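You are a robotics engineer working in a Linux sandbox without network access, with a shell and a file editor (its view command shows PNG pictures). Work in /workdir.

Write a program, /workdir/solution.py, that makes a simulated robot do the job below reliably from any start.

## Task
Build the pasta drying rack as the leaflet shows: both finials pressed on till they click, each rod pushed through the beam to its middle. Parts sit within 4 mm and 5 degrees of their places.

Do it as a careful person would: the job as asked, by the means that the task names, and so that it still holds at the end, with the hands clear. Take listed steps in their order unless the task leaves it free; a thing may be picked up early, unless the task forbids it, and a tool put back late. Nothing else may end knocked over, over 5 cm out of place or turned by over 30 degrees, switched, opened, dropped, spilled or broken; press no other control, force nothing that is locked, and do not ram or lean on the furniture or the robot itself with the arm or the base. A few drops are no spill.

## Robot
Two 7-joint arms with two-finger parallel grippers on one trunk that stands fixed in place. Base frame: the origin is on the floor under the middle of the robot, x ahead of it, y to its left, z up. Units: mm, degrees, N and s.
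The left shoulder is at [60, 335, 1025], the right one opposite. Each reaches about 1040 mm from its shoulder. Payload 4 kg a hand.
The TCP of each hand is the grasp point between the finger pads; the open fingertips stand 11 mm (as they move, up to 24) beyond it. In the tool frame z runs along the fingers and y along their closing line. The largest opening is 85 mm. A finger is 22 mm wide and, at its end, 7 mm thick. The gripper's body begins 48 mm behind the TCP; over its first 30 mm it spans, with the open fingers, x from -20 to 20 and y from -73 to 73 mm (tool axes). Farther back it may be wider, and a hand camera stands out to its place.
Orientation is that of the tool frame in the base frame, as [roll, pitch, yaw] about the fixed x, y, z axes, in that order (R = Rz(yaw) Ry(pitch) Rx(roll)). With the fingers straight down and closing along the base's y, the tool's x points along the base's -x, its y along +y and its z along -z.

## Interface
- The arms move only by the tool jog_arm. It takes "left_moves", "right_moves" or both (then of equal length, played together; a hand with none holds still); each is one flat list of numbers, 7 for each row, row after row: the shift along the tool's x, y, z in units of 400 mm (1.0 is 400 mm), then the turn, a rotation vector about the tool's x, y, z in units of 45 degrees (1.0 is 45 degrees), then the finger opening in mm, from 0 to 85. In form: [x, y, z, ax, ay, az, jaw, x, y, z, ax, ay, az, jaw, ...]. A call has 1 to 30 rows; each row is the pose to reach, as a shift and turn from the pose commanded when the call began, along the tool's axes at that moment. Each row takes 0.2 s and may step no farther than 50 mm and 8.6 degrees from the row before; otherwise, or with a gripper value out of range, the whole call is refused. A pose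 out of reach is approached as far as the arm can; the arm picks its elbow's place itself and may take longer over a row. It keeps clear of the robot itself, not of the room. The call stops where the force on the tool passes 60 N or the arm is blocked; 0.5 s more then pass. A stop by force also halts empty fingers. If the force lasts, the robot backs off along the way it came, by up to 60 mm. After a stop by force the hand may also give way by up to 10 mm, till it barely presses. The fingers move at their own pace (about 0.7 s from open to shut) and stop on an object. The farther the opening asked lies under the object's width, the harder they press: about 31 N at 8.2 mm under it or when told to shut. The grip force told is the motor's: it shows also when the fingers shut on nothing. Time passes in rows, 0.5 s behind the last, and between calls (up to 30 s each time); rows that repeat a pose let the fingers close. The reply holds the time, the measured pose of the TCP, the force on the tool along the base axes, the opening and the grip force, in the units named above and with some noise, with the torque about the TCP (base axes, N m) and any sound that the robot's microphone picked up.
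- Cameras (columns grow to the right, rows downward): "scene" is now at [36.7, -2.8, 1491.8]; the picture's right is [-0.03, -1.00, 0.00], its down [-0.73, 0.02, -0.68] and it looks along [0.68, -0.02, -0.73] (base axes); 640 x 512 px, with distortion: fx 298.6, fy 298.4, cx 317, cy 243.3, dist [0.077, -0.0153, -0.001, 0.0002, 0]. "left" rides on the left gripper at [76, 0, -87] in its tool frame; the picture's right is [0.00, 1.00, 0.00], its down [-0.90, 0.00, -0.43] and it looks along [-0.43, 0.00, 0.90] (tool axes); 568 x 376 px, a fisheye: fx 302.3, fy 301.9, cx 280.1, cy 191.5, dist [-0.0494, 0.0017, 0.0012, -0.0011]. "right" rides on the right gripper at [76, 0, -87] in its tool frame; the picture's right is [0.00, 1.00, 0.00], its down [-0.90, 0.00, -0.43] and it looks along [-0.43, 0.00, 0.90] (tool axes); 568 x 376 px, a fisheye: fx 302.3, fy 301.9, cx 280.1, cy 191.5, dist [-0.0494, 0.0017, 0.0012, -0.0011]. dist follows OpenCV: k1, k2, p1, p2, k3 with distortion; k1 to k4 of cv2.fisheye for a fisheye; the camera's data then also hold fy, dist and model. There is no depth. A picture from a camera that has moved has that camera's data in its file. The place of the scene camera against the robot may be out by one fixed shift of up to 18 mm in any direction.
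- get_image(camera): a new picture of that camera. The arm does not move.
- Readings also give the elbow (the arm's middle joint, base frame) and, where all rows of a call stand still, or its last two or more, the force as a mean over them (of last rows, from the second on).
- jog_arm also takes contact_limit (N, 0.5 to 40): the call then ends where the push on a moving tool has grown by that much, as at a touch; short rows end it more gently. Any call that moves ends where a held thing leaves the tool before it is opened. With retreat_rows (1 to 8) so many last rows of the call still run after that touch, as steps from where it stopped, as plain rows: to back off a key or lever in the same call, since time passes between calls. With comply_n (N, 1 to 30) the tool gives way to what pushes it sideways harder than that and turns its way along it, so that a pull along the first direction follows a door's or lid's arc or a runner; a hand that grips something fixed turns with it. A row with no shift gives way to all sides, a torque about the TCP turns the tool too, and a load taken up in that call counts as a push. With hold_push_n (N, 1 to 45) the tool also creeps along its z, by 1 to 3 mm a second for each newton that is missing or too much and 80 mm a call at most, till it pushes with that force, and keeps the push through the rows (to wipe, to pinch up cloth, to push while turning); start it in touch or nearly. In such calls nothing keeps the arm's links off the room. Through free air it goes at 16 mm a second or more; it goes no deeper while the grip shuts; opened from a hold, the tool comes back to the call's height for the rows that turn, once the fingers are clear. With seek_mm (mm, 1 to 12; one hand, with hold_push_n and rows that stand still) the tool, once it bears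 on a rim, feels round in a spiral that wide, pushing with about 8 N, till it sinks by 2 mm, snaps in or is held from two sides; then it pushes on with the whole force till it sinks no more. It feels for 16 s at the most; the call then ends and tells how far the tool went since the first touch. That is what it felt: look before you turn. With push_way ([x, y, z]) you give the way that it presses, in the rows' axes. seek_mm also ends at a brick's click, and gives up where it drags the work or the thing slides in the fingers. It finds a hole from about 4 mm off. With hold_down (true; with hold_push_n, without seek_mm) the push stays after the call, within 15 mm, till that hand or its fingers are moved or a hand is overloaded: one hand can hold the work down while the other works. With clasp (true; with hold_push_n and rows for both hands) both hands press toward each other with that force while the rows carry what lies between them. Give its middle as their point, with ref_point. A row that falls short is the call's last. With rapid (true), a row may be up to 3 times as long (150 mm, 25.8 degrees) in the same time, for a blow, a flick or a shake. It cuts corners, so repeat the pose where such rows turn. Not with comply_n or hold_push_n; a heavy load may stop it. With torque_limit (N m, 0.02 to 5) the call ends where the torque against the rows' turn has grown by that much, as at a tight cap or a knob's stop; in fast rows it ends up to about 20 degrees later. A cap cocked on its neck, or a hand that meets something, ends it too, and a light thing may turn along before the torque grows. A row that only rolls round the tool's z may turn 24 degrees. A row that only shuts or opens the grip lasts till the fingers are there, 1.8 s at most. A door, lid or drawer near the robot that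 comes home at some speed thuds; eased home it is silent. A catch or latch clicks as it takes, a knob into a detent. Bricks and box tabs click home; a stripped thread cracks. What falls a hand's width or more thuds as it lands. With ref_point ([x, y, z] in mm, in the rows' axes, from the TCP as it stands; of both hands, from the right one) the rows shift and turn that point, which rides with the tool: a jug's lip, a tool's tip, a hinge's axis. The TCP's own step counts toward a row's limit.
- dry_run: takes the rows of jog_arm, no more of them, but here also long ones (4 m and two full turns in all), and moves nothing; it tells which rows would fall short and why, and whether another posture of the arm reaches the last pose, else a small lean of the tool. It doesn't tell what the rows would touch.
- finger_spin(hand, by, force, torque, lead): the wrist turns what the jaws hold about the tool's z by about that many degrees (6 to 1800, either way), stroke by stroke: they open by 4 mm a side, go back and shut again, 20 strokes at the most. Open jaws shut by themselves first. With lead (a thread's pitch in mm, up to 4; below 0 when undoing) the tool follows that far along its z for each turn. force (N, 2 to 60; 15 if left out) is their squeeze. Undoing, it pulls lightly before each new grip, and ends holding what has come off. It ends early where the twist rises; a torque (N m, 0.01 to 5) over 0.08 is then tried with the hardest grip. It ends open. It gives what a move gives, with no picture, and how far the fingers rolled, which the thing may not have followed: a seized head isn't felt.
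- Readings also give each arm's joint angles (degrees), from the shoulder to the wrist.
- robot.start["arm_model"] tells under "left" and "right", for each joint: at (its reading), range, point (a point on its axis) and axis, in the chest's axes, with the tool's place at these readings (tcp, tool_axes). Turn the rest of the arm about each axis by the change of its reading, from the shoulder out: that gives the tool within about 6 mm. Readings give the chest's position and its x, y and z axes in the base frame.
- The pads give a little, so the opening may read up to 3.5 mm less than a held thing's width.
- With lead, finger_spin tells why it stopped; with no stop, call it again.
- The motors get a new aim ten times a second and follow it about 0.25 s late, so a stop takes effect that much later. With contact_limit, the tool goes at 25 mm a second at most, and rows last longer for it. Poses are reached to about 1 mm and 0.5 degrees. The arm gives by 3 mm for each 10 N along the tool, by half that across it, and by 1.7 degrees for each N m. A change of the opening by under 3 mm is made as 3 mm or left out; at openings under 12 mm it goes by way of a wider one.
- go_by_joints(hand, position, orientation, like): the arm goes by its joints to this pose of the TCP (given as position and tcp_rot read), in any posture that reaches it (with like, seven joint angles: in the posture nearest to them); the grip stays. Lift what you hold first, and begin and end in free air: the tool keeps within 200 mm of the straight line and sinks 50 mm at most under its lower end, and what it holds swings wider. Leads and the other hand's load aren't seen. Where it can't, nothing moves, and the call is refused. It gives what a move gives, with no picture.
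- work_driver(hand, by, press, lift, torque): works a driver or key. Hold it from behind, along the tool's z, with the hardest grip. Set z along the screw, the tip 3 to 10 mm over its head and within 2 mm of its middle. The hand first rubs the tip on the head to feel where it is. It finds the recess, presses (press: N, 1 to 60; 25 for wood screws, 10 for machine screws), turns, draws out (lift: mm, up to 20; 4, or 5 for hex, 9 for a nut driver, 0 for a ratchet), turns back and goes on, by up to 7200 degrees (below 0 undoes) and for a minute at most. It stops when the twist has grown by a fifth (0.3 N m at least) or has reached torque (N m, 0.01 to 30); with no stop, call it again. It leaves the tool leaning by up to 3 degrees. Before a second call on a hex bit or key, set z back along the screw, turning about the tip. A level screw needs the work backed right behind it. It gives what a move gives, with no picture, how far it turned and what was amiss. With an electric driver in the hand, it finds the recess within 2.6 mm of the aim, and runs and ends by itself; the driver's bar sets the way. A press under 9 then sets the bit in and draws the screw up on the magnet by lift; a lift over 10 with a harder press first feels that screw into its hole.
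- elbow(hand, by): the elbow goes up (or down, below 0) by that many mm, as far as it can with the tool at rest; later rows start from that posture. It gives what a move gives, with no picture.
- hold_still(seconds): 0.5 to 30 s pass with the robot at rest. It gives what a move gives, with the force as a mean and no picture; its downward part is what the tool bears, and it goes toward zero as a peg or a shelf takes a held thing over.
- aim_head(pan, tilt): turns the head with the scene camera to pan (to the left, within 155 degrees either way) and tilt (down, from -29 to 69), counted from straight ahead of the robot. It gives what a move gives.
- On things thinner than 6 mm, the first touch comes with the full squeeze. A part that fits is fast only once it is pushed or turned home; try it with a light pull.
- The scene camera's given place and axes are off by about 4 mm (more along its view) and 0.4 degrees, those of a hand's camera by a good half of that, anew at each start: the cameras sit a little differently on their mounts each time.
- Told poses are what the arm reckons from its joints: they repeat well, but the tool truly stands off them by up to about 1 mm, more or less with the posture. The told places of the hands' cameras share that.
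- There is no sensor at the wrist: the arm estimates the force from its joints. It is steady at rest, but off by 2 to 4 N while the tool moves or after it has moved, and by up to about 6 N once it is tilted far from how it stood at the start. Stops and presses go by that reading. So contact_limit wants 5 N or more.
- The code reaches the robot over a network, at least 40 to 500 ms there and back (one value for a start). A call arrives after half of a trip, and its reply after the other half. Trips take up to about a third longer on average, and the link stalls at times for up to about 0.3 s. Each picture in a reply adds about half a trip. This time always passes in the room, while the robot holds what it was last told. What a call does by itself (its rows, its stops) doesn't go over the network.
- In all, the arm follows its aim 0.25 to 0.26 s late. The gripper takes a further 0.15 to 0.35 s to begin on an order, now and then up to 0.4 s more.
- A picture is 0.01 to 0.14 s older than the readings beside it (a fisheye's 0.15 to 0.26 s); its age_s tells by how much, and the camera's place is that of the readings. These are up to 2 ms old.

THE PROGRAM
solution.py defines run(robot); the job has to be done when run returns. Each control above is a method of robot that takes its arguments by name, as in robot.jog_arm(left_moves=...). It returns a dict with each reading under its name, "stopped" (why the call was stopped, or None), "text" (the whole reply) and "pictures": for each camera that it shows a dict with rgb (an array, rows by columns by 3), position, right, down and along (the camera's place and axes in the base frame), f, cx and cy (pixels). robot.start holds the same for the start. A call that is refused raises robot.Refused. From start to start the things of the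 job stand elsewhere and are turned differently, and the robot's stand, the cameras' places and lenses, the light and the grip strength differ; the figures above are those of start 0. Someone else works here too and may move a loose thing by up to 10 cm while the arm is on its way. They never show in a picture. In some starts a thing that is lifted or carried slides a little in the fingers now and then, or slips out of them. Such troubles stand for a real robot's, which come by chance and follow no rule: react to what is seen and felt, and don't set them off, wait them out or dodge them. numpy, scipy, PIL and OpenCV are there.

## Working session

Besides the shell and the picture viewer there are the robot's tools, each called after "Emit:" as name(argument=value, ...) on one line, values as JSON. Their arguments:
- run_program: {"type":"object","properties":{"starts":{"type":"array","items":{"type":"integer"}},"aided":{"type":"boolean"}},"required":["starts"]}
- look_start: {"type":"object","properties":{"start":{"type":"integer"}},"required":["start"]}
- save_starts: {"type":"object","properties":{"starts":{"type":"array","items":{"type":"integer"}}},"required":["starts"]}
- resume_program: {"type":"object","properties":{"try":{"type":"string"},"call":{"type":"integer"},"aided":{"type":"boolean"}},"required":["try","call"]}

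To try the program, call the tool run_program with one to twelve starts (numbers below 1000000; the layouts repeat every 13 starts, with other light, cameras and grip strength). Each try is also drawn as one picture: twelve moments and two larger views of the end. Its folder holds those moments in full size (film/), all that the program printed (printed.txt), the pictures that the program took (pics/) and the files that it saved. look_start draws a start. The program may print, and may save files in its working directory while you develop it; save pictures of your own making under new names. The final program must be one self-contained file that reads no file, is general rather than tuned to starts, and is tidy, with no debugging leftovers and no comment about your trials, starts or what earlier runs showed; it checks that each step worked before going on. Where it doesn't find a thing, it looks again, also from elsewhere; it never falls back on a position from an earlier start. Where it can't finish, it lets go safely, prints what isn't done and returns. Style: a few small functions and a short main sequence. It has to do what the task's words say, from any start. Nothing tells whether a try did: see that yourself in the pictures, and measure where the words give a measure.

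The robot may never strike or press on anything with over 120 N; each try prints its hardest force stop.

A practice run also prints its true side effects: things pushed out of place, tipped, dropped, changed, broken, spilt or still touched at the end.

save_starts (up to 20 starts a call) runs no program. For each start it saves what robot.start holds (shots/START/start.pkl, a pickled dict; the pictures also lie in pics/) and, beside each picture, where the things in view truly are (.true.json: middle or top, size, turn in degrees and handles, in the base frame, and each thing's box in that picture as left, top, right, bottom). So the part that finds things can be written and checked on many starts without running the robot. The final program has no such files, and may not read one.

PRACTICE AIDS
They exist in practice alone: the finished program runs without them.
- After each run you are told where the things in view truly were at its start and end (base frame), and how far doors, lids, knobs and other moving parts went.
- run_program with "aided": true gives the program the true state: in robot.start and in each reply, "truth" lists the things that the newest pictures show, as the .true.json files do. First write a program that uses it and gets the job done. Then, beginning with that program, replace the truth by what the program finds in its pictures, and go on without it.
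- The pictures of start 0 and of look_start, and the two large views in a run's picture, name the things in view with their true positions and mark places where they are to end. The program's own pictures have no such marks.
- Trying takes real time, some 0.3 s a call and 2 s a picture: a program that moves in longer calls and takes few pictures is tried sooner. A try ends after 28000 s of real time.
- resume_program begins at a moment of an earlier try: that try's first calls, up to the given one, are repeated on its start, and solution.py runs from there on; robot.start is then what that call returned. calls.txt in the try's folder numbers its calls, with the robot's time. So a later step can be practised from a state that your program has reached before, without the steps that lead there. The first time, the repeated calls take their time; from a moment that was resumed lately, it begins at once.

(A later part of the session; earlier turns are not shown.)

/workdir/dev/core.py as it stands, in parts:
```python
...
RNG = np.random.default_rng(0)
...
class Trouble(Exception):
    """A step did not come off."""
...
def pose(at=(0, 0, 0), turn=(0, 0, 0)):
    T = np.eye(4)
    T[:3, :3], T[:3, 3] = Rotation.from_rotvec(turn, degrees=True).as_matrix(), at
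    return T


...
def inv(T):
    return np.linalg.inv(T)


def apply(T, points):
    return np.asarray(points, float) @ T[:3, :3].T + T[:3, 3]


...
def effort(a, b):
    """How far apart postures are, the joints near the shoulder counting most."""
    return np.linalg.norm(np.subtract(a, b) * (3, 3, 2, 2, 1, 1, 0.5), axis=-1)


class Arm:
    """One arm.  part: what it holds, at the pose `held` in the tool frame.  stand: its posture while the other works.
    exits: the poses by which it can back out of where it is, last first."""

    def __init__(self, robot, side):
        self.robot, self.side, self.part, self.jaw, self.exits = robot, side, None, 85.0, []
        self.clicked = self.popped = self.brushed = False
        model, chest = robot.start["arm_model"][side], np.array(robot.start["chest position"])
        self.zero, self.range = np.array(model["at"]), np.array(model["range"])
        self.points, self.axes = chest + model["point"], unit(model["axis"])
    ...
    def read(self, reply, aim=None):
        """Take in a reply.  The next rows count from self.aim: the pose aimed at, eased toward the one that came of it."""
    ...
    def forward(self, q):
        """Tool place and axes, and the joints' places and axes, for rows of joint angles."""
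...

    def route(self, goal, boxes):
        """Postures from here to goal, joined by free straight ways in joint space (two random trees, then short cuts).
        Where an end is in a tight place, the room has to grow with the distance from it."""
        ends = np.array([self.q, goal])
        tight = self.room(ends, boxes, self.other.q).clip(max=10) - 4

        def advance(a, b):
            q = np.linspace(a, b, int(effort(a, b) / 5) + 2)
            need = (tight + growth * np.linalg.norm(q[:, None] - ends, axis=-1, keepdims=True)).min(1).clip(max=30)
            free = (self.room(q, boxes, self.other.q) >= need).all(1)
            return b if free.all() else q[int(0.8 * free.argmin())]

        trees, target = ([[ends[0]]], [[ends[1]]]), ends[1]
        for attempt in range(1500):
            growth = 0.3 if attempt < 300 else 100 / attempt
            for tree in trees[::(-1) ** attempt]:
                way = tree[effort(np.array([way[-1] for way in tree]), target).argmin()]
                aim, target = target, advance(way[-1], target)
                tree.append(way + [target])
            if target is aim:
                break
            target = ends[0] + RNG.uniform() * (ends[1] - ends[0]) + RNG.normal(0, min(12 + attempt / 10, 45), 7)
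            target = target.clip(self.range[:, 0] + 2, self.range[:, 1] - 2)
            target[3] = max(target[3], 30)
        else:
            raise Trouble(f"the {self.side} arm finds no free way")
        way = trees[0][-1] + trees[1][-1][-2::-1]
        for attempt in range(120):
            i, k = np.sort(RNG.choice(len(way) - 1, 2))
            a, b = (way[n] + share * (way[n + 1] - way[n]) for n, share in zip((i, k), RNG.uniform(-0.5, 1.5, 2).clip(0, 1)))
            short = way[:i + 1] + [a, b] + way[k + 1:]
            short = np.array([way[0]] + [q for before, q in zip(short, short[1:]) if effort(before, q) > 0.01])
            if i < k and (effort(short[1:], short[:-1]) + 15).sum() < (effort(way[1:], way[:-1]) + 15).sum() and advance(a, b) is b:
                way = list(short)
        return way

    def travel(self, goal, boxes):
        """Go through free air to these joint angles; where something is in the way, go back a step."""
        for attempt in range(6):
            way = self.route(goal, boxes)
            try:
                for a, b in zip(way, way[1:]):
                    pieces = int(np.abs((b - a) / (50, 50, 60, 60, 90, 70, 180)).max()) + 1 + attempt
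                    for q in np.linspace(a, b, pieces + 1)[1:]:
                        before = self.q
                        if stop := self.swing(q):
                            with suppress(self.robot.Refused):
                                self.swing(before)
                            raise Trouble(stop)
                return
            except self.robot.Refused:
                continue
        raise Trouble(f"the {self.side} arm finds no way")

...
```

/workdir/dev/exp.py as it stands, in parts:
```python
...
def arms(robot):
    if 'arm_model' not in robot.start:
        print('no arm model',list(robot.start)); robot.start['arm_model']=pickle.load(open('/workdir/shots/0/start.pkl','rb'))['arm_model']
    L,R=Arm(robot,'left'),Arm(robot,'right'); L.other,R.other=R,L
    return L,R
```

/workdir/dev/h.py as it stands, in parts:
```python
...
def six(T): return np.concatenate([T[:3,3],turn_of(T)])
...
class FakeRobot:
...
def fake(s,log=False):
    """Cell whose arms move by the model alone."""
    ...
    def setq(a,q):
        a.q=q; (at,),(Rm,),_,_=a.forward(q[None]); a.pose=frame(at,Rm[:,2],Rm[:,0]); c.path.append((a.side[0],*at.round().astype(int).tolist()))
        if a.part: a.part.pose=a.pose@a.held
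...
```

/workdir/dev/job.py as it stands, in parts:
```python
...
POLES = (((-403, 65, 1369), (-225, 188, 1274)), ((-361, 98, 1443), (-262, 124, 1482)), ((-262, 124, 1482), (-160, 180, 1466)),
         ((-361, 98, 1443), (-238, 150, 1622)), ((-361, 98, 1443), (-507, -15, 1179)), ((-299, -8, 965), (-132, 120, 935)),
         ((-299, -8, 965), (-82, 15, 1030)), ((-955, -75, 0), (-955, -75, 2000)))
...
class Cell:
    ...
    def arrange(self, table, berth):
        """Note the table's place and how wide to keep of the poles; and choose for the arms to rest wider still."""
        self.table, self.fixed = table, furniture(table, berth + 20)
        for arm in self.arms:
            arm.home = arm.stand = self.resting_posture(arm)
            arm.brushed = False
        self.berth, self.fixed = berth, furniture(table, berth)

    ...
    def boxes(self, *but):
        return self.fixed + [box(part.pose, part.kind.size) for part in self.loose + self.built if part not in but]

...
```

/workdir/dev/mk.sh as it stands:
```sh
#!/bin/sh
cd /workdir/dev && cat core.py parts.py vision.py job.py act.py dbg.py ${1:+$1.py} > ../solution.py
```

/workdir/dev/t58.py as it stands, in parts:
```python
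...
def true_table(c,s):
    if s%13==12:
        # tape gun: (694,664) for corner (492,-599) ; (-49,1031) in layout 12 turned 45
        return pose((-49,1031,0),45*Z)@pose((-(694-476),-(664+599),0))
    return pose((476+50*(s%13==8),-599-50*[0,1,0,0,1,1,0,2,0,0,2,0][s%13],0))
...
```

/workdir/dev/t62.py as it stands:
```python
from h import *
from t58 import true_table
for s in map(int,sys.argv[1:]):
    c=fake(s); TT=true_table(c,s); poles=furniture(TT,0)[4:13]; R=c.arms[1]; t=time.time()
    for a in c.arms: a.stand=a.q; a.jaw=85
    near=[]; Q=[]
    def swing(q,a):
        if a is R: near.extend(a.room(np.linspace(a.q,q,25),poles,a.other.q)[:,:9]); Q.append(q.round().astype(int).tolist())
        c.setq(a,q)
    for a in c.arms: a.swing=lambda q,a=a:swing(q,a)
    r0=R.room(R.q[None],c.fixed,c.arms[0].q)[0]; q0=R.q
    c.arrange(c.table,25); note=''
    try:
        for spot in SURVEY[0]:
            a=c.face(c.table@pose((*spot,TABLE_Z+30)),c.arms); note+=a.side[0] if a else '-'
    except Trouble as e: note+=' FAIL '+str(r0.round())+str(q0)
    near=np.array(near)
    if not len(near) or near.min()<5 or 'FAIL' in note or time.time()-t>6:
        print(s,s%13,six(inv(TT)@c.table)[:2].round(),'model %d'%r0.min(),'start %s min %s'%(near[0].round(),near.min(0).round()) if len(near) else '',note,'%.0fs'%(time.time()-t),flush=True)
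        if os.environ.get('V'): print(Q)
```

View /workdir/runs/038_start78/film/08_9s.png

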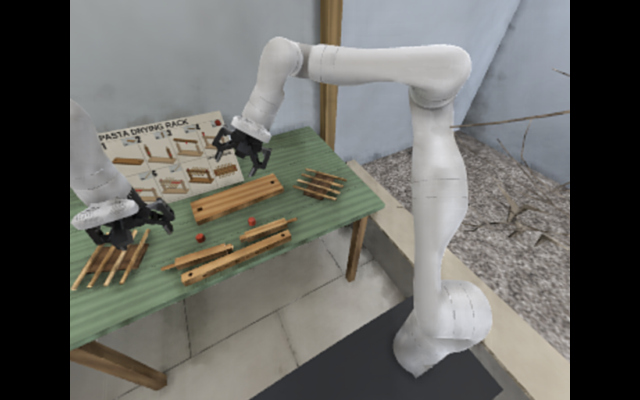

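```bash
cd /workdir/dev; python - <<'E'
s=open('core.py').read()
a=s.index('    def route(self, goal, boxes):'); b=s.index('    def travel(self, goal, boxes):')
new='''    def route(self, goal, boxes):
        """Postures from here to goal, joined by free straight ways in joint space, as two random trees find them.
        Where an end is in a tight place, the room has to grow with the distance from it."""
        ends = np.array([self.q, goal])
        tight = self.room(ends, boxes, self.other.q).clip(max=10) - 4

        def probe(a, b):
            q = np.linspace(a, b, int(effort(a, b) / 5) + 2)
            need = (tight + growth * np.linalg.norm(q[:, None] - ends, axis=-1, keepdims=True)).min(1).clip(max=30)
            room = self.room(q, boxes, self.other.q)
            return q, room, (need - room).max(1).clip(0)

        def advance(a, b):
            q, _, lack = probe(a, b)
            return q[int(0.8 * (lack > 0).argmax())] if lack.any() else b

        def price(a, b):
            _, room, lack = probe(a, b)
            return 200 * lack.sum() + 0.01 * ((25 - room[1:]).clip(0) ** 2).sum()

        trees, target = ([[ends[0]]], [[ends[1]]]), ends[1]
        for attempt in range(1500):
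            growth = 0.3 if attempt < 300 else 100 / attempt
            for tree in trees[::(-1) ** attempt]:
                way = tree[effort(np.array([way[-1] for way in tree]), target).argmin()]
                aim, target = target, advance(way[-1], target)
                tree.append(way + [target])
            if target is aim:
                return smooth(trees[0][-1] + trees[1][-1][-2::-1], lru_cache(None)(price), self.allowed)
            target = self.allowed(ends[0] + RNG.uniform() * (ends[1] - ends[0]) + RNG.normal(0, min(12 + attempt / 10, 45), 7))
        raise Trouble(f"the {self.side} arm finds no free way")

    def allowed(self, q):
        """The nearest angles that are within the joints' ranges, with the elbow bent."""
        return q.clip(self.range[:, 0] + (2, 10, 10, 28, 10, 10, 10), self.range[:, 1] - (2, 10, 10, 10, 10, 10, 10))

'''
s=s[:a]+new+s[b:]
s=s.replace('''class Arm:
''','''def smooth(way, price, allowed):
    """Make a way through joint space shorter and cheaper, by random short cuts and by shifting its corners."""
    best, idle = np.inf, 0
    trial = way = np.array(way)
    while (idle := idle + 1) < 120:
        trial = trial[np.append(True, effort(trial[1:], trial[:-1]) > 0.01)]
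        cost = (effort(trial[1:], trial[:-1]) + 15).sum()
        if cost < best - 1 and (cost := cost + sum(price(tuple(a), tuple(b)) for a, b in zip(trial, trial[1:]))) < best - 1:
            way, best, idle = trial, cost, idle * (cost > 0.99 * best)
        if len(way) < 3:
            break
        i, k = np.sort(RNG.choice(len(way) - 1, 2))
        a, b = (way[n] + share * (way[n + 1] - way[n]) for n, share in zip((i, k), RNG.uniform(-0.5, 1.5, 2).clip(0, 1)))
        corner = RNG.integers(1, len(way) - 1)
        shifted = np.vstack([way[:corner], allowed(way[corner] + RNG.normal(0, 8, 7) * RNG.integers(0, 2, 7)), way[corner + 1:]])
        trial = np.vstack([way[:i + 1], a, b, way[k + 1:]]) if i < k and idle % 2 else shifted
    return way


class Arm:
''',1)
open('core.py','w').write(s)
E
cat > t66.py <<'E'
from h import *
from t58 import true_table
c=fake(78); R=c.arms[1]; TT=true_table(c,78); q0=[a.q for a in c.arms]
a,b=apply(TT,POLES[0]); tw=np.linspace(a,b,60)
def d(q):
    _,_,P,_=R.forward(q)
    L=np.linspace(P[:,1],P[:,3],43,axis=1); return np.linalg.norm(L[:,:,None]-tw,axis=-1).min((1,2))
for n in range(int(sys.argv[1])):
    for a,q in zip(c.arms,q0): c.setq(a,q); a.stand=q
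    c.table=TT@pose((*RNG.uniform(-14,14,2),0)); c.arrange(c.table,25); t=time.time()
    try: way=R.route(R.home,c.boxes())
    except Trouble as e: print(e); continue
    Q=np.concatenate([np.linspace(a,b,30) for a,b in zip(way,way[1:])]); D=d(Q)
    print(six(inv(TT)@c.table)[:2].round(),len(way),'min %d  passing %d'%(D.min(),D[(Q[:,0]>150)|(Q[:,1]>-30)].min()),'%.1fs'%(time.time()-t),way[:4,:2].round().tolist(),R.home.round())
E
python t66.py 12
```

```text
[ 4. -6.] 7 min 34  passing 69 5.8s [[136.0, -41.0], [139.0, -57.0], [147.0, -64.0], [173.0, -55.0]] [ 59.  41. 114. 109. 144. -90.  61.]
the right arm finds no free way
[-14.  -1.] 7 min 34  passing 68 4.2s [[136.0, -41.0], [138.0, -48.0], [147.0, -61.0], [173.0, -52.0]] [  29.   38.   86.   89.  -38.   88. -123.]
[-7. -1.] 6 min 34  passing 62 6.3s [[136.0, -41.0], [145.0, -67.0], [171.0, -57.0], [173.0, -18.0]] [  57.   44.  117.  109.  -38.   93. -115.]
[ -7. -10.] 10 min 34  passing 65 5.3s [[136.0, -41.0], [144.0, -71.0], [151.0, -76.0], [166.0, -57.0]] [  59.   41.  115.  109.  -37.   91. -118.]
[-8.  0.] 7 min 34  passing 69 4.9s [[136.0, -41.0], [143.0, -58.0], [165.0, -58.0], [173.0, -52.0]] [  59.   41.  114.  109.  -36.   91. -119.]
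[9. 7.] 7 min 34  passing 69 7.9s [[136.0, -41.0], [143.0, -59.0], [173.0, -60.0], [173.0, -16.0]] [  59.   41.  115.  109.  -37.   91. -118.]
[-4. -1.] 8 min 34  passing 69 4.8s [[136.0, -41.0], [145.0, -63.0], [161.0, -61.0], [173.0, -48.0]] [ 59.  41. 114. 109. 144. -90.  61.]
[-7.  7.] 10 min 34  passing 70 8.2s [[136.0, -41.0], [137.0, -42.0], [150.0, -71.0], [167.0, -53.0]] [  56.   46.  118.  109.  -40.   96. -113.]
[-4.  2.] 8 min 34  passing 69 5.8s [[136.0, -41.0], [143.0, -59.0], [172.0, -57.0], [173.0, -23.0]] [  57.   43.  116.  109.  -38.   93. -116.]
[-11.   5.] 8 min 34  passing 69 6.1s [[136.0, -41.0], [141.0, -55.0], [156.0, -59.0], [173.0, -59.0]] [  29.   40.   89.   89.  -40.   90. -121.]
[-10.  11.] 8 min 34  passing 69 6.4s [[136.0, -41.0], [140.0, -53.0], [149.0, -57.0], [173.0, -55.0]] [  57.   44.  117.  109.  -39.   94. -115.]
```

```bash
cd /workdir/dev; cat t17.py; (timeout 550 python t17.py 0 64 70 > o1.txt 2>&1 &  timeout 550 python t17.py 78 77 62 > o2.txt 2>&1; wait); cut -c1-250 o1.txt o2.txt
```

```text
from h import *
from functools import partial
def setup(s):
    c=fake(s)
    for a in c.arms: a.stand=a.q; a.jaw=85; a.move=lambda T=None,a=a,**k: moveq(c,a,T)
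    c.arrange(c.table,25); c.track=[]; c.note=''
    from t58 import true_table
    TT=true_table(c,s); poles=furniture(TT,0)[4:12]
    def swing(q,a):
        if a.side=='right': c.near.append(a.room(np.linspace(a.q,q,8)[1:],poles,a.other.q)[:,:8].min())
        if a.part: c.track+=list(apply(inv(c.table),a.forward(np.linspace(a.q,q,8))[0]))
        c.setq(a,q)
    for a in c.arms: a.swing=lambda q,a=a:swing(q,a)
    c.near=[]; r0=c.arms[1].room(c.arms[1].q[None],poles,c.arms[0].q)[0,:8].min()
    c.note='start %d home %d '%(r0,c.arms[1].room(c.arms[1].home[None],poles,c.arms[0].q)[0,:8].min())
    for spot in SURVEY[0]:
        a=c.face(c.table@pose((*spot,TABLE_Z+30)),c.arms); c.note+=a.side[0] if a else '-'
    c.arrange(TT,int(os.environ.get('BERTH',25))); c.note+=' first %d home %d'%(min(c.near),c.arms[1].room(c.arms[1].home[None],poles,c.arms[0].q)[0,:8].min())+str([a.forward(a.home[None])[0][0,:2].astype(int).tolist() for a in c.arms]).replace(' ',''); c.near=[]
    for t in things(s):
        for k in (BASE,BEAM,UPRIGHT,FINIAL,ROD):
            if k.name in t['name'] and 'rest' not in t['name']:
                at=np.array(t['centre'],float)
                if any(np.linalg.norm(p.pose[:2,3]-at[:2])<3 for p in c.loose+c.built): continue
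                T=pose((at[0],at[1],740),(t['yaw']+180+90*(k is ROD))*Z)@k.lying
                if k is BASE:
                    c.built=[Part(BASE,T,np.eye(4))]; c.place_rack(T@pose(turn=180*Z*(T[:3,0]@c.table[:3,0]<0)))
                else:
                    c.loose.append(Part(k,T))
                    if os.environ.get('TIP') and hasattr(k,'tipped'): c.loose[-1].lie=k.tipped; c.loose[-1].pose=pose((at[0],at[1],740),(t['yaw']+180)*Z)@k.tipped.lying
    return c
def moveq(c,a,T):
    if T is not None: c.setq(a,a.solve(T,a.q[None],15)[0][0])
def sim(c,s):
    out=[]; t0=time.time()
    for kind,seat in STEPS[:5 if os.environ.get('TIP') else 13]:
        t=time.time()
        p=plan_taking(c,kind,seat)
        if not p: out.append(kind.name+' NONE'); c.built.append(Part(kind,c.rack@seat,seat)); continue
        a=p.arm; tag=f"{kind.name[0]}{a.side[0].upper()}{p.grip[1]}"
        try:
            c.travel(a,p.q)
            for T in p.poses[:3]: a.move(T)
            c.loose.remove(p.part); a.part,a.held=p.part,inv(p.poses[2])@p.at@p.roll; a.move(p.poses[3])
            cost,pl=plan_seating(c,a,kind,a.held,seat)
            if not pl and kind is BEAM:
                cost,o=plan_offer(c,a,a.held); c.travel(a,o.q); a.stand=a.q; b=a.other
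                G=p.part.pose@cross_grip(a); c2,o2=c.reach(b,[G@pose(-120*Z),G]); tag+=f'>{cost:.0f},{c2:.0f}'
                c.travel(b,o2.q); b.move(G); b.part,b.held=p.part,inv(cross_grip(a)); a.part=None; a.move(o.poses[1]); a.stand=a.home; a=b
                cost,pl=plan_seating(c,a,kind,a.held,seat)
            c.travel(a,pl.q)
            for T in pl.poses[:2]: a.move(T)
            if kind is BEAM:
                a.stand=a.q; w=c.face(c.rack@pose(170*Z),[a.other],-45*np.sign(a.other.points[1,1]),30); tag+=' W' if w else ' noW'; a.stand=a.home
            a.move(pl.poses[2]); a.part=None; a.move(pl.poses[3])
            tr=np.array(c.track); c.track=[]; tag+=':x%d,z%d,L%d'%(tr[:,0].min()/10,tr[:,2].max()/10-74,np.linalg.norm(np.diff(tr,axis=0),axis=1).sum()/10)
        except (Trouble,AttributeError,TypeError) as e: tag+=' ERR '+str(e); a.part=None
        p.part.seat=seat; c.built.append(p.part); c.place_rack(c.rack)
        out.append(tag.replace(' ','') if 'ERR' not in tag else tag)
    print(c.note,round(time.time()-t0),'near %d'%min(c.near),' '.join(out),flush=True)
if __name__=='__main__':
  for s in map(int,sys.argv[1:]):
    c=setup(s); print(s,len(c.loose),end=' '); sim(c,s)
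0 13 start -38 home 60 llr first -33 home 83[[331,357],[436,-445]] 18 near 38 uR32:x10,z18,L21 uR32:x10,z18,L24 bR10>32,20W:x4,z24,L66 fL35:x18,z30,L22 fR35:x17,z30,L28 rL54:x6,z23,L44 rL54:x6,z26,L64 rL54:x7,z28,L56 rL47:x7,z30,L63 rR25:x22,z25,L25 
64 13 start 2 home 120 lll first 11 home 51[[599,106],[176,-391]] 19 near 51 uL32:x10,z18,L18 uL32:x9,z20,L26 bL30W:x16,z35,L35 fL35:x4,z30,L32 fL35:x3,z30,L33 rL25:x17,z25,L30 rL25:x18,z30,L43 rL25:x18,z31,L44 rL25:x19,z32,L47 rL25:x19,z32,L46 rL47:
70 13 start -93 home 93 lrr first -95 home 81[[406,396],[556,-515]] 10 near 26 uR45:x7,z19,L33 uR45:x5,z20,L31 bR10>37,18W:x7,z24,L65 fL35:x24,z30,L23 fR35:x24,z30,L20 rL54:x11,z24,L38 rL54:x11,z24,L38 rL54:x11,z26,L39 rL54:x11,z27,L42 rR47:x11,z28,L
78 13 start -22 home 74 llr first -8 home 101[[320,358],[467,-429]] 18 near 39 uR32:x10,z37,L66 uR32:x10,z18,L27 bR10>32,21W:x4,z24,L62 fL35:x18,z30,L21 fR35:x17,z30,L27 rL54:x6,z23,L45 rL54:x6,z24,L49 rL54:x4,z23,L59 rL47:x7,z32,L58 rR25:x22,z25,L25
77 13 start 9 home 78 lll first 4 home 52[[617,91],[176,-390]] 16 near 52 uL32:x10,z18,L18 uL32:x9,z19,L25 bL30W:x16,z35,L31 fL35:x4,z30,L32 fL35:x3,z30,L33 rL25:x15,z25,L35 rL25:x18,z31,L43 rL25:x18,z31,L44 rL25:x19,z30,L43 rL25:x19,z31,L46 rL47:x5,
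62 13 start 10 home 80 llr first 17 home 91[[432,356],[372,-430]] 21 near 51 uR15:x8,z25,L50 uR32:x10,z40,L77 bR45W:x14,z33,L29 fL35:x16,z30,L24 fR35:x5,z30,L26 rL47:x10,z24,L14 rR54:x8,z24,L19 rR54:x7,z25,L26 rR47:x6,z24,L41 rR25:x20,z39,L70 rR25:x1
```

```bash
cd /workdir/dev; sed -i 's/furniture(TT,0)\[4:12\]/furniture(TT,0)[5:13]/' t17.py; (timeout 570 python t17.py 1 2 3 4 5 6 43 71 72 > o1.txt 2>&1 &  timeout 570 python t17.py 7 8 9 10 11 12 47 215 229 > o2.txt 2>&1; wait); cat o1.txt o2.txt | sed 's/:x[-0-9]*,z[0-9]*,L[0-9]*//g; s/\[\[.*\]\]//' | cut -c1-200
```

```text
1 13 start 73 home 119 lrr first 69 home 76 10 near 36 uR32 uR32 bR10>39,19W fL35 fR35 rR54 rL54 rL54 rL54 rR54 rR54 rR54 rR54
2 13 start 37 home 86 llr first 43 home 77 11 near 39 uR45 uR32 bR10>34,19W fL35 fL35 rR54 rR54 rL54 rL54 rR47 rR54 rR54 rR47
3 13 start 33 home 84 llr first 39 home 49 10 near 49 uR32 uR32 bR10>37,20W fL35 fR35 rL47 rL54 rL54 rL54 rL54 rL54 rL54 rR45
4 13 start 89 home 77 lrr first 72 home 85 9 near 55 uR32 uR32 bR45W fL35 fL35 rL54 rL54 rL54 rL54 rL54 rR54 rR54 rR54
5 13 start 7 home 99 lrr first 10 home 61 10 near 32 uR45 uR45 bR10>38,20W fL35 fR35 rL54 rL54 rL54 rL54 rR47 rR54 rR47 rR47
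6 13 start 28 home 85 llr first 32 home 86 19 near 36 uR32 uR32 bR45W fL35 fR35 rL47 rL47 rR54 rR54 rR25 rR25 rR25 rR25
43 13 start -8 home 78 lrr first 6 home 100 9 near 36 uR32 uR32 bR45W fL35 fL35 rL54 rL54 rL54 rL54 rR54 rR54 rR54 rR54
71 13 start -12 home 91 llr first -2 home 104 21 near 36 uR32 uR32 bR45W fL35 fR35 rL47 rL47 rR54 rL25 rR25 rR25 rR25 rR25
72 13 start 32 home 72 llr first 41 home 55 21 near 27 uR32 uR32 bR10>46,20W fL35 fR35 rR54 rR54 rL54 rL54 rR47 rR47 rR47 rR47
7 13 start 25 home 74 llr first 31 home 104 10 near 55 uR32 uR32 bR10>36,17W fL35 fR35 rR54 rR54 rL54 rL54 rR47 rR47 rR47 rR47
8 13 start 4 home 74 llr first 8 home 89 15 near 35 uR32 uR32 bR10>36,17W fL35 fR35 rL54 rL54 rL54 rL54 rL54 rR45 rR45 rR45
9 13 start 50 home 71 lrr first 49 home 71 9 near 40 uR32 uR45 bL45W fL35 fR35 rL54 rL54 rL54 rL54 rR54 rR54 rR54 rR54
10 13 start 187 home 71 llr first 71 home 81 15 near 64 uR32 uR32 bR45W fL35 fL35 rR54 rR54 rR54 rR54 rR25 rR25 rR25 rR25
11 13 start 38 home 71 llr first 45 home 86 11 near 36 uR32 uR45 bL45W fL35 fR35 rL47 rL47 rL47 rL47 rL54 rL54 rL54 rL54
12 13 start 44 home 130 lll first 52 home 119 19 near 57 uL32 uL32 bL30W fL35 fL35 rL25 rL25 rL25 rL25 rL25 rL47 rL54 rL47
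47 13 start 6 home 78 lrr first 9 home 91 14 near 45 uR45 uR32 bR30>58,13W fL35 fR35 rL54 rL54 rL54 rL54 rL54 rR45 rR45 rR45
215 13 start 7 home 75 llr first 15 home 78 19 near 45 uR15 uR32 bR10>55,33W fL35 fR35 rR54 rR54 rR54 rR54 rR47 rR47 rR47 rR47
229 13 start 4 home 55 llr first 11 home 87 15 near 65 uR32 uR32 bR10>37,17W fL35 fR35 rL54 rL54 rL54 rL54 rL54 rR45 rR45 rR45
```

```bash
cd /workdir/dev; sed -i 's/near.min()<5 or/(near.min(0)<np.minimum(near[0]-3,15)).any() or/; s/time.time()-t>6/time.time()-t>12/' t62.py; L=$(ls ../shots | sort -n); A=$(echo "$L" | awk 'NR%2'); B=$(echo "$L" | awk 'NR%2==0'); (timeout 570 python t62.py $A > o1.txt 2>&1 &  timeout 570 python t62.py $B > o2.txt 2>&1; wait); cat o1.txt o2.txt | cut -c1-220; echo $L | wc -w
```

```text
71 6 [19. -1.] model -117 start [-119.  -12.   14.   19.   41.   46.  134.   -2.  581.] min [-119.  -12.   14.   19.   41.   46.   79.  -13.  581.] llr 2s
70 5 [ 4. 19.] model -112 start [-93.  17.  23.  33.  36.  38. 108. -10. 599.] min [-93.  15.  23.  32.  36.  38.  47. -14. 599.] lrr 2s
86
```

```bash
cd /workdir/dev; python - <<'E'
s=open('core.py').read()
a=s.index('def smooth('); b=s.index('class Arm:')
new='''def smooth(way, price, allowed):
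    """Make a way through joint space shorter and cheaper, by random short cuts and bends."""
    def cost(corners, limit):
        length = (effort(corners[1:], corners[:-1]) + 15).sum()
        return length + (length < limit and sum(price(tuple(a), tuple(b)) for a, b in zip(corners, corners[1:])))

    best, idle = cost(way, np.inf), 0
    while (idle := idle + 1) < 150 and len(way) > 1:
        i, k = np.sort(RNG.choice(len(way) - 1, 2))
        a, b = (way[n] + share * (way[n + 1] - way[n]) for n, share in zip((i, k), RNG.uniform(-0.5, 1.5, 2).clip(0, 1)))
        if idle % 2 or i == k:
            k, a = min(k, i + 1), (b := allowed(a + RNG.normal(0, 8, 7) * RNG.integers(0, 2, 7)))
        trial = np.vstack([way[:i + 1], a, b, way[k + 1:]])
        trial = trial[np.append(True, effort(trial[1:], trial[:-1]) > 0.01)]
        if (new := cost(trial, best - 1)) < best - 1:
            way, best, idle = trial, new, idle * (new > 0.99 * best)
    return way


'''
s=s[:a]+new+s[b:]
s=s.replace("smooth(trees[0][-1] + trees[1][-1][-2::-1], lru_cache(None)(price), self.allowed)","smooth(np.array(trees[0][-1] + trees[1][-1][-2::-1]), lru_cache(None)(price), self.allowed)")
s=s.replace('''            k, a = min(k, i + 1), (b := allowed(a + RNG.normal(0, 8, 7) * RNG.integers(0, 2, 7)))
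''','''            a = b = allowed(a + RNG.normal(0, 8, 7) * RNG.integers(0, 2, 7))
            k = min(k, i + 1)
''')
open('core.py','w').write(s)
E
(python t66.py 10 > o1.txt & V=1 python t62.py 70 71 43 0 56 70 71 > o2.txt; python t17.py 0 64 70 | sed 's/\[\[.*\]\]//' | cut -c1-250 >> o2.txt; wait); cut -c1-250 o1.txt o2.txt
```

```text
[ 4. -6.] 9 min 34  passing 70 5.7s [[136.0, -41.0], [137.0, -49.0], [143.0, -60.0], [165.0, -58.0]] [ 59.  41. 114. 109. 144. -90.  61.]
[-7. -4.] 9 min 34  passing 69 5.9s [[136.0, -41.0], [142.0, -58.0], [161.0, -62.0], [173.0, -49.0]] [  58.   42.  115.  109.  -37.   92. -118.]
[ 6. -9.] 9 min 34  passing 71 6.5s [[136.0, -41.0], [140.0, -56.0], [150.0, -65.0], [173.0, -55.0]] [  57.   43.  116.  109.  -38.   93. -116.]
[-8.  1.] 13 min 34  passing 69 7.3s [[136.0, -41.0], [138.0, -44.0], [146.0, -58.0], [146.0, -58.0]] [ 60.  39. 113. 109. 145. -89.  59.]
[-12.   7.] 12 min 34  passing 68 6.0s [[136.0, -41.0], [137.0, -43.0], [143.0, -56.0], [163.0, -57.0]] [ 61.  38. 112. 109. 146. -88.  58.]
[-3. -3.] 7 min 34  passing 66 4.6s [[136.0, -41.0], [138.0, -53.0], [141.0, -58.0], [173.0, -54.0]] [ 58.  42. 115. 109. 142. -92.  63.]
[2. 9.] 10 min 34  passing 67 6.3s [[136.0, -41.0], [141.0, -54.0], [150.0, -62.0], [173.0, -59.0]] [  56.   45.  117.  109.  -39.   94. -114.]
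[ 7. 13.] 6 min 34  passing 70 5.0s [[136.0, -41.0], [147.0, -62.0], [173.0, -73.0], [173.0, -16.0]] [  30.   42.   92.   89.  -42.   92. -119.]
[  3. -10.] 11 min 34  passing 69 3.5s [[136.0, -41.0], [151.0, -76.0], [152.0, -78.0], [170.0, -55.0]] [ 60.  39. 113. 109. 145. -89.  59.]
[14.  4.] 8 min 34  passing 66 5.5s [[136.0, -41.0], [135.0, -47.0], [145.0, -60.0], [173.0, -58.0]] [  58.   42.  115.  109.  -37.   91. -118.]
70 5 [ 4. 19.] model -112 start [-93.  17.  23.  33.  36.  38. 108. -10. 599.] min [-93.  14.  23.  32.  36.  38. 108. -13. 599.] lrr 5s
[[-35, 27, -2, 78, -3, 73, -131], [5, 29, 17, 80, -12, 75, -125], [22, 28, 67, 88, -26, 81, -134], [28, 28, 33, 79, -8, 75, 5], [34, 29, -1, 70, 9, 70, 143], [3, 43, 5, 36, -3, 101, 140]]
71 6 [19. -1.] model -117 start [-119.  -12.   14.   19.   41.   46.  134.   -2.  581.] min [-119.  -12.   14.   19.   41.   46.   95.  -15.  581.] llr 2s
[[-29, 24, 7, 87, -11, 74, -127], [-1, 23, 15, 87, -26, 83, -118], [26, 34, 74, 85, -33, 85, -132], [47, 34, 80, 87, -41, 74, -146]]
70 5 [ 4. 19.] model -112 start [-93.  17.  23.  33.  36.  38. 108. -10. 599.] min [-93.  17.  23.  32.  36.  38.  75. -16. 599.] llr 3s
[[-48, 24, -1, 81, 0, 73, -134], [-47, 24, 1, 82, -7, 72, -134], [-10, 30, 41, 85, -21, 79, -129], [26, 36, 81, 88, -35, 86, -125], [6, 42, 32, 41, -21, 101, -145]]
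71 6 [19. -1.] model -117 start [-119.  -12.   14.   19.   41.   46.  134.   -2.  581.] min [-119.  -12.   14.   19.   41.   46.   68.   -9.  581.] llr 2s
[[-30, 25, 10, 84, -8, 72, -125], [-13, 21, 11, 91, -18, 72, -120], [-3, 19, 12, 94, 2, 73, -128], [13, 33, 54, 90, -23, 85, -124], [29, 47, 95, 85, -47, 97, -119], [48, 47, 100, 87, -58, 89, -134]]
0 13 start -6 home 84 llr first -4 home 55 20 near 51 uR32:x10,z37,L68 uR32:x10,z18,L22 bR10>32,21W:x4,z24,L62 fL35:x18,z30,L21 fR35:x17,z30,L27 rL54:x6,z23,L45 rL54:x6,z24,L49 rL54:x7,z31,L51 rL47:x7,z31,L53 rR25:x22,z25,L25 rR45:x20,z24,L24 rR25:x2
64 13 start 2 home 120 lll first 9 home 106 21 near 61 uL32:x10,z18,L18 uL32:x9,z19,L25 bL30W:x16,z35,L33 fL35:x4,z30,L31 fL35:x3,z30,L33 rL8:x9,z26,L37 rL8:x14,z36,L55 rL8:x19,z33,L43 rL25:x19,z33,L48 rL25:x19,z31,L47 rL47:x5,z23,L38 rL54:x5,z23,L40
70 13 start -9 home 98 lrr first -13 home 92 12 near 30 uR45:x7,z19,L26 uR45:x5,z20,L32 bR10>39,19W:x7,z25,L70 fL35:x24,z30,L21 fR35:x24,z30,L27 rL54:x11,z24,L38 rL54:x11,z24,L37 rL54:x11,z24,L37 rL54:x11,z27,L41 rR47:x11,z24,L37 rR54:x10,z28,L45 rR4
```

```bash
cd /workdir/dev; sh mk.sh; cd ..; python -c "import solution"; rm -f log.txt
```

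```text
(no output)
```

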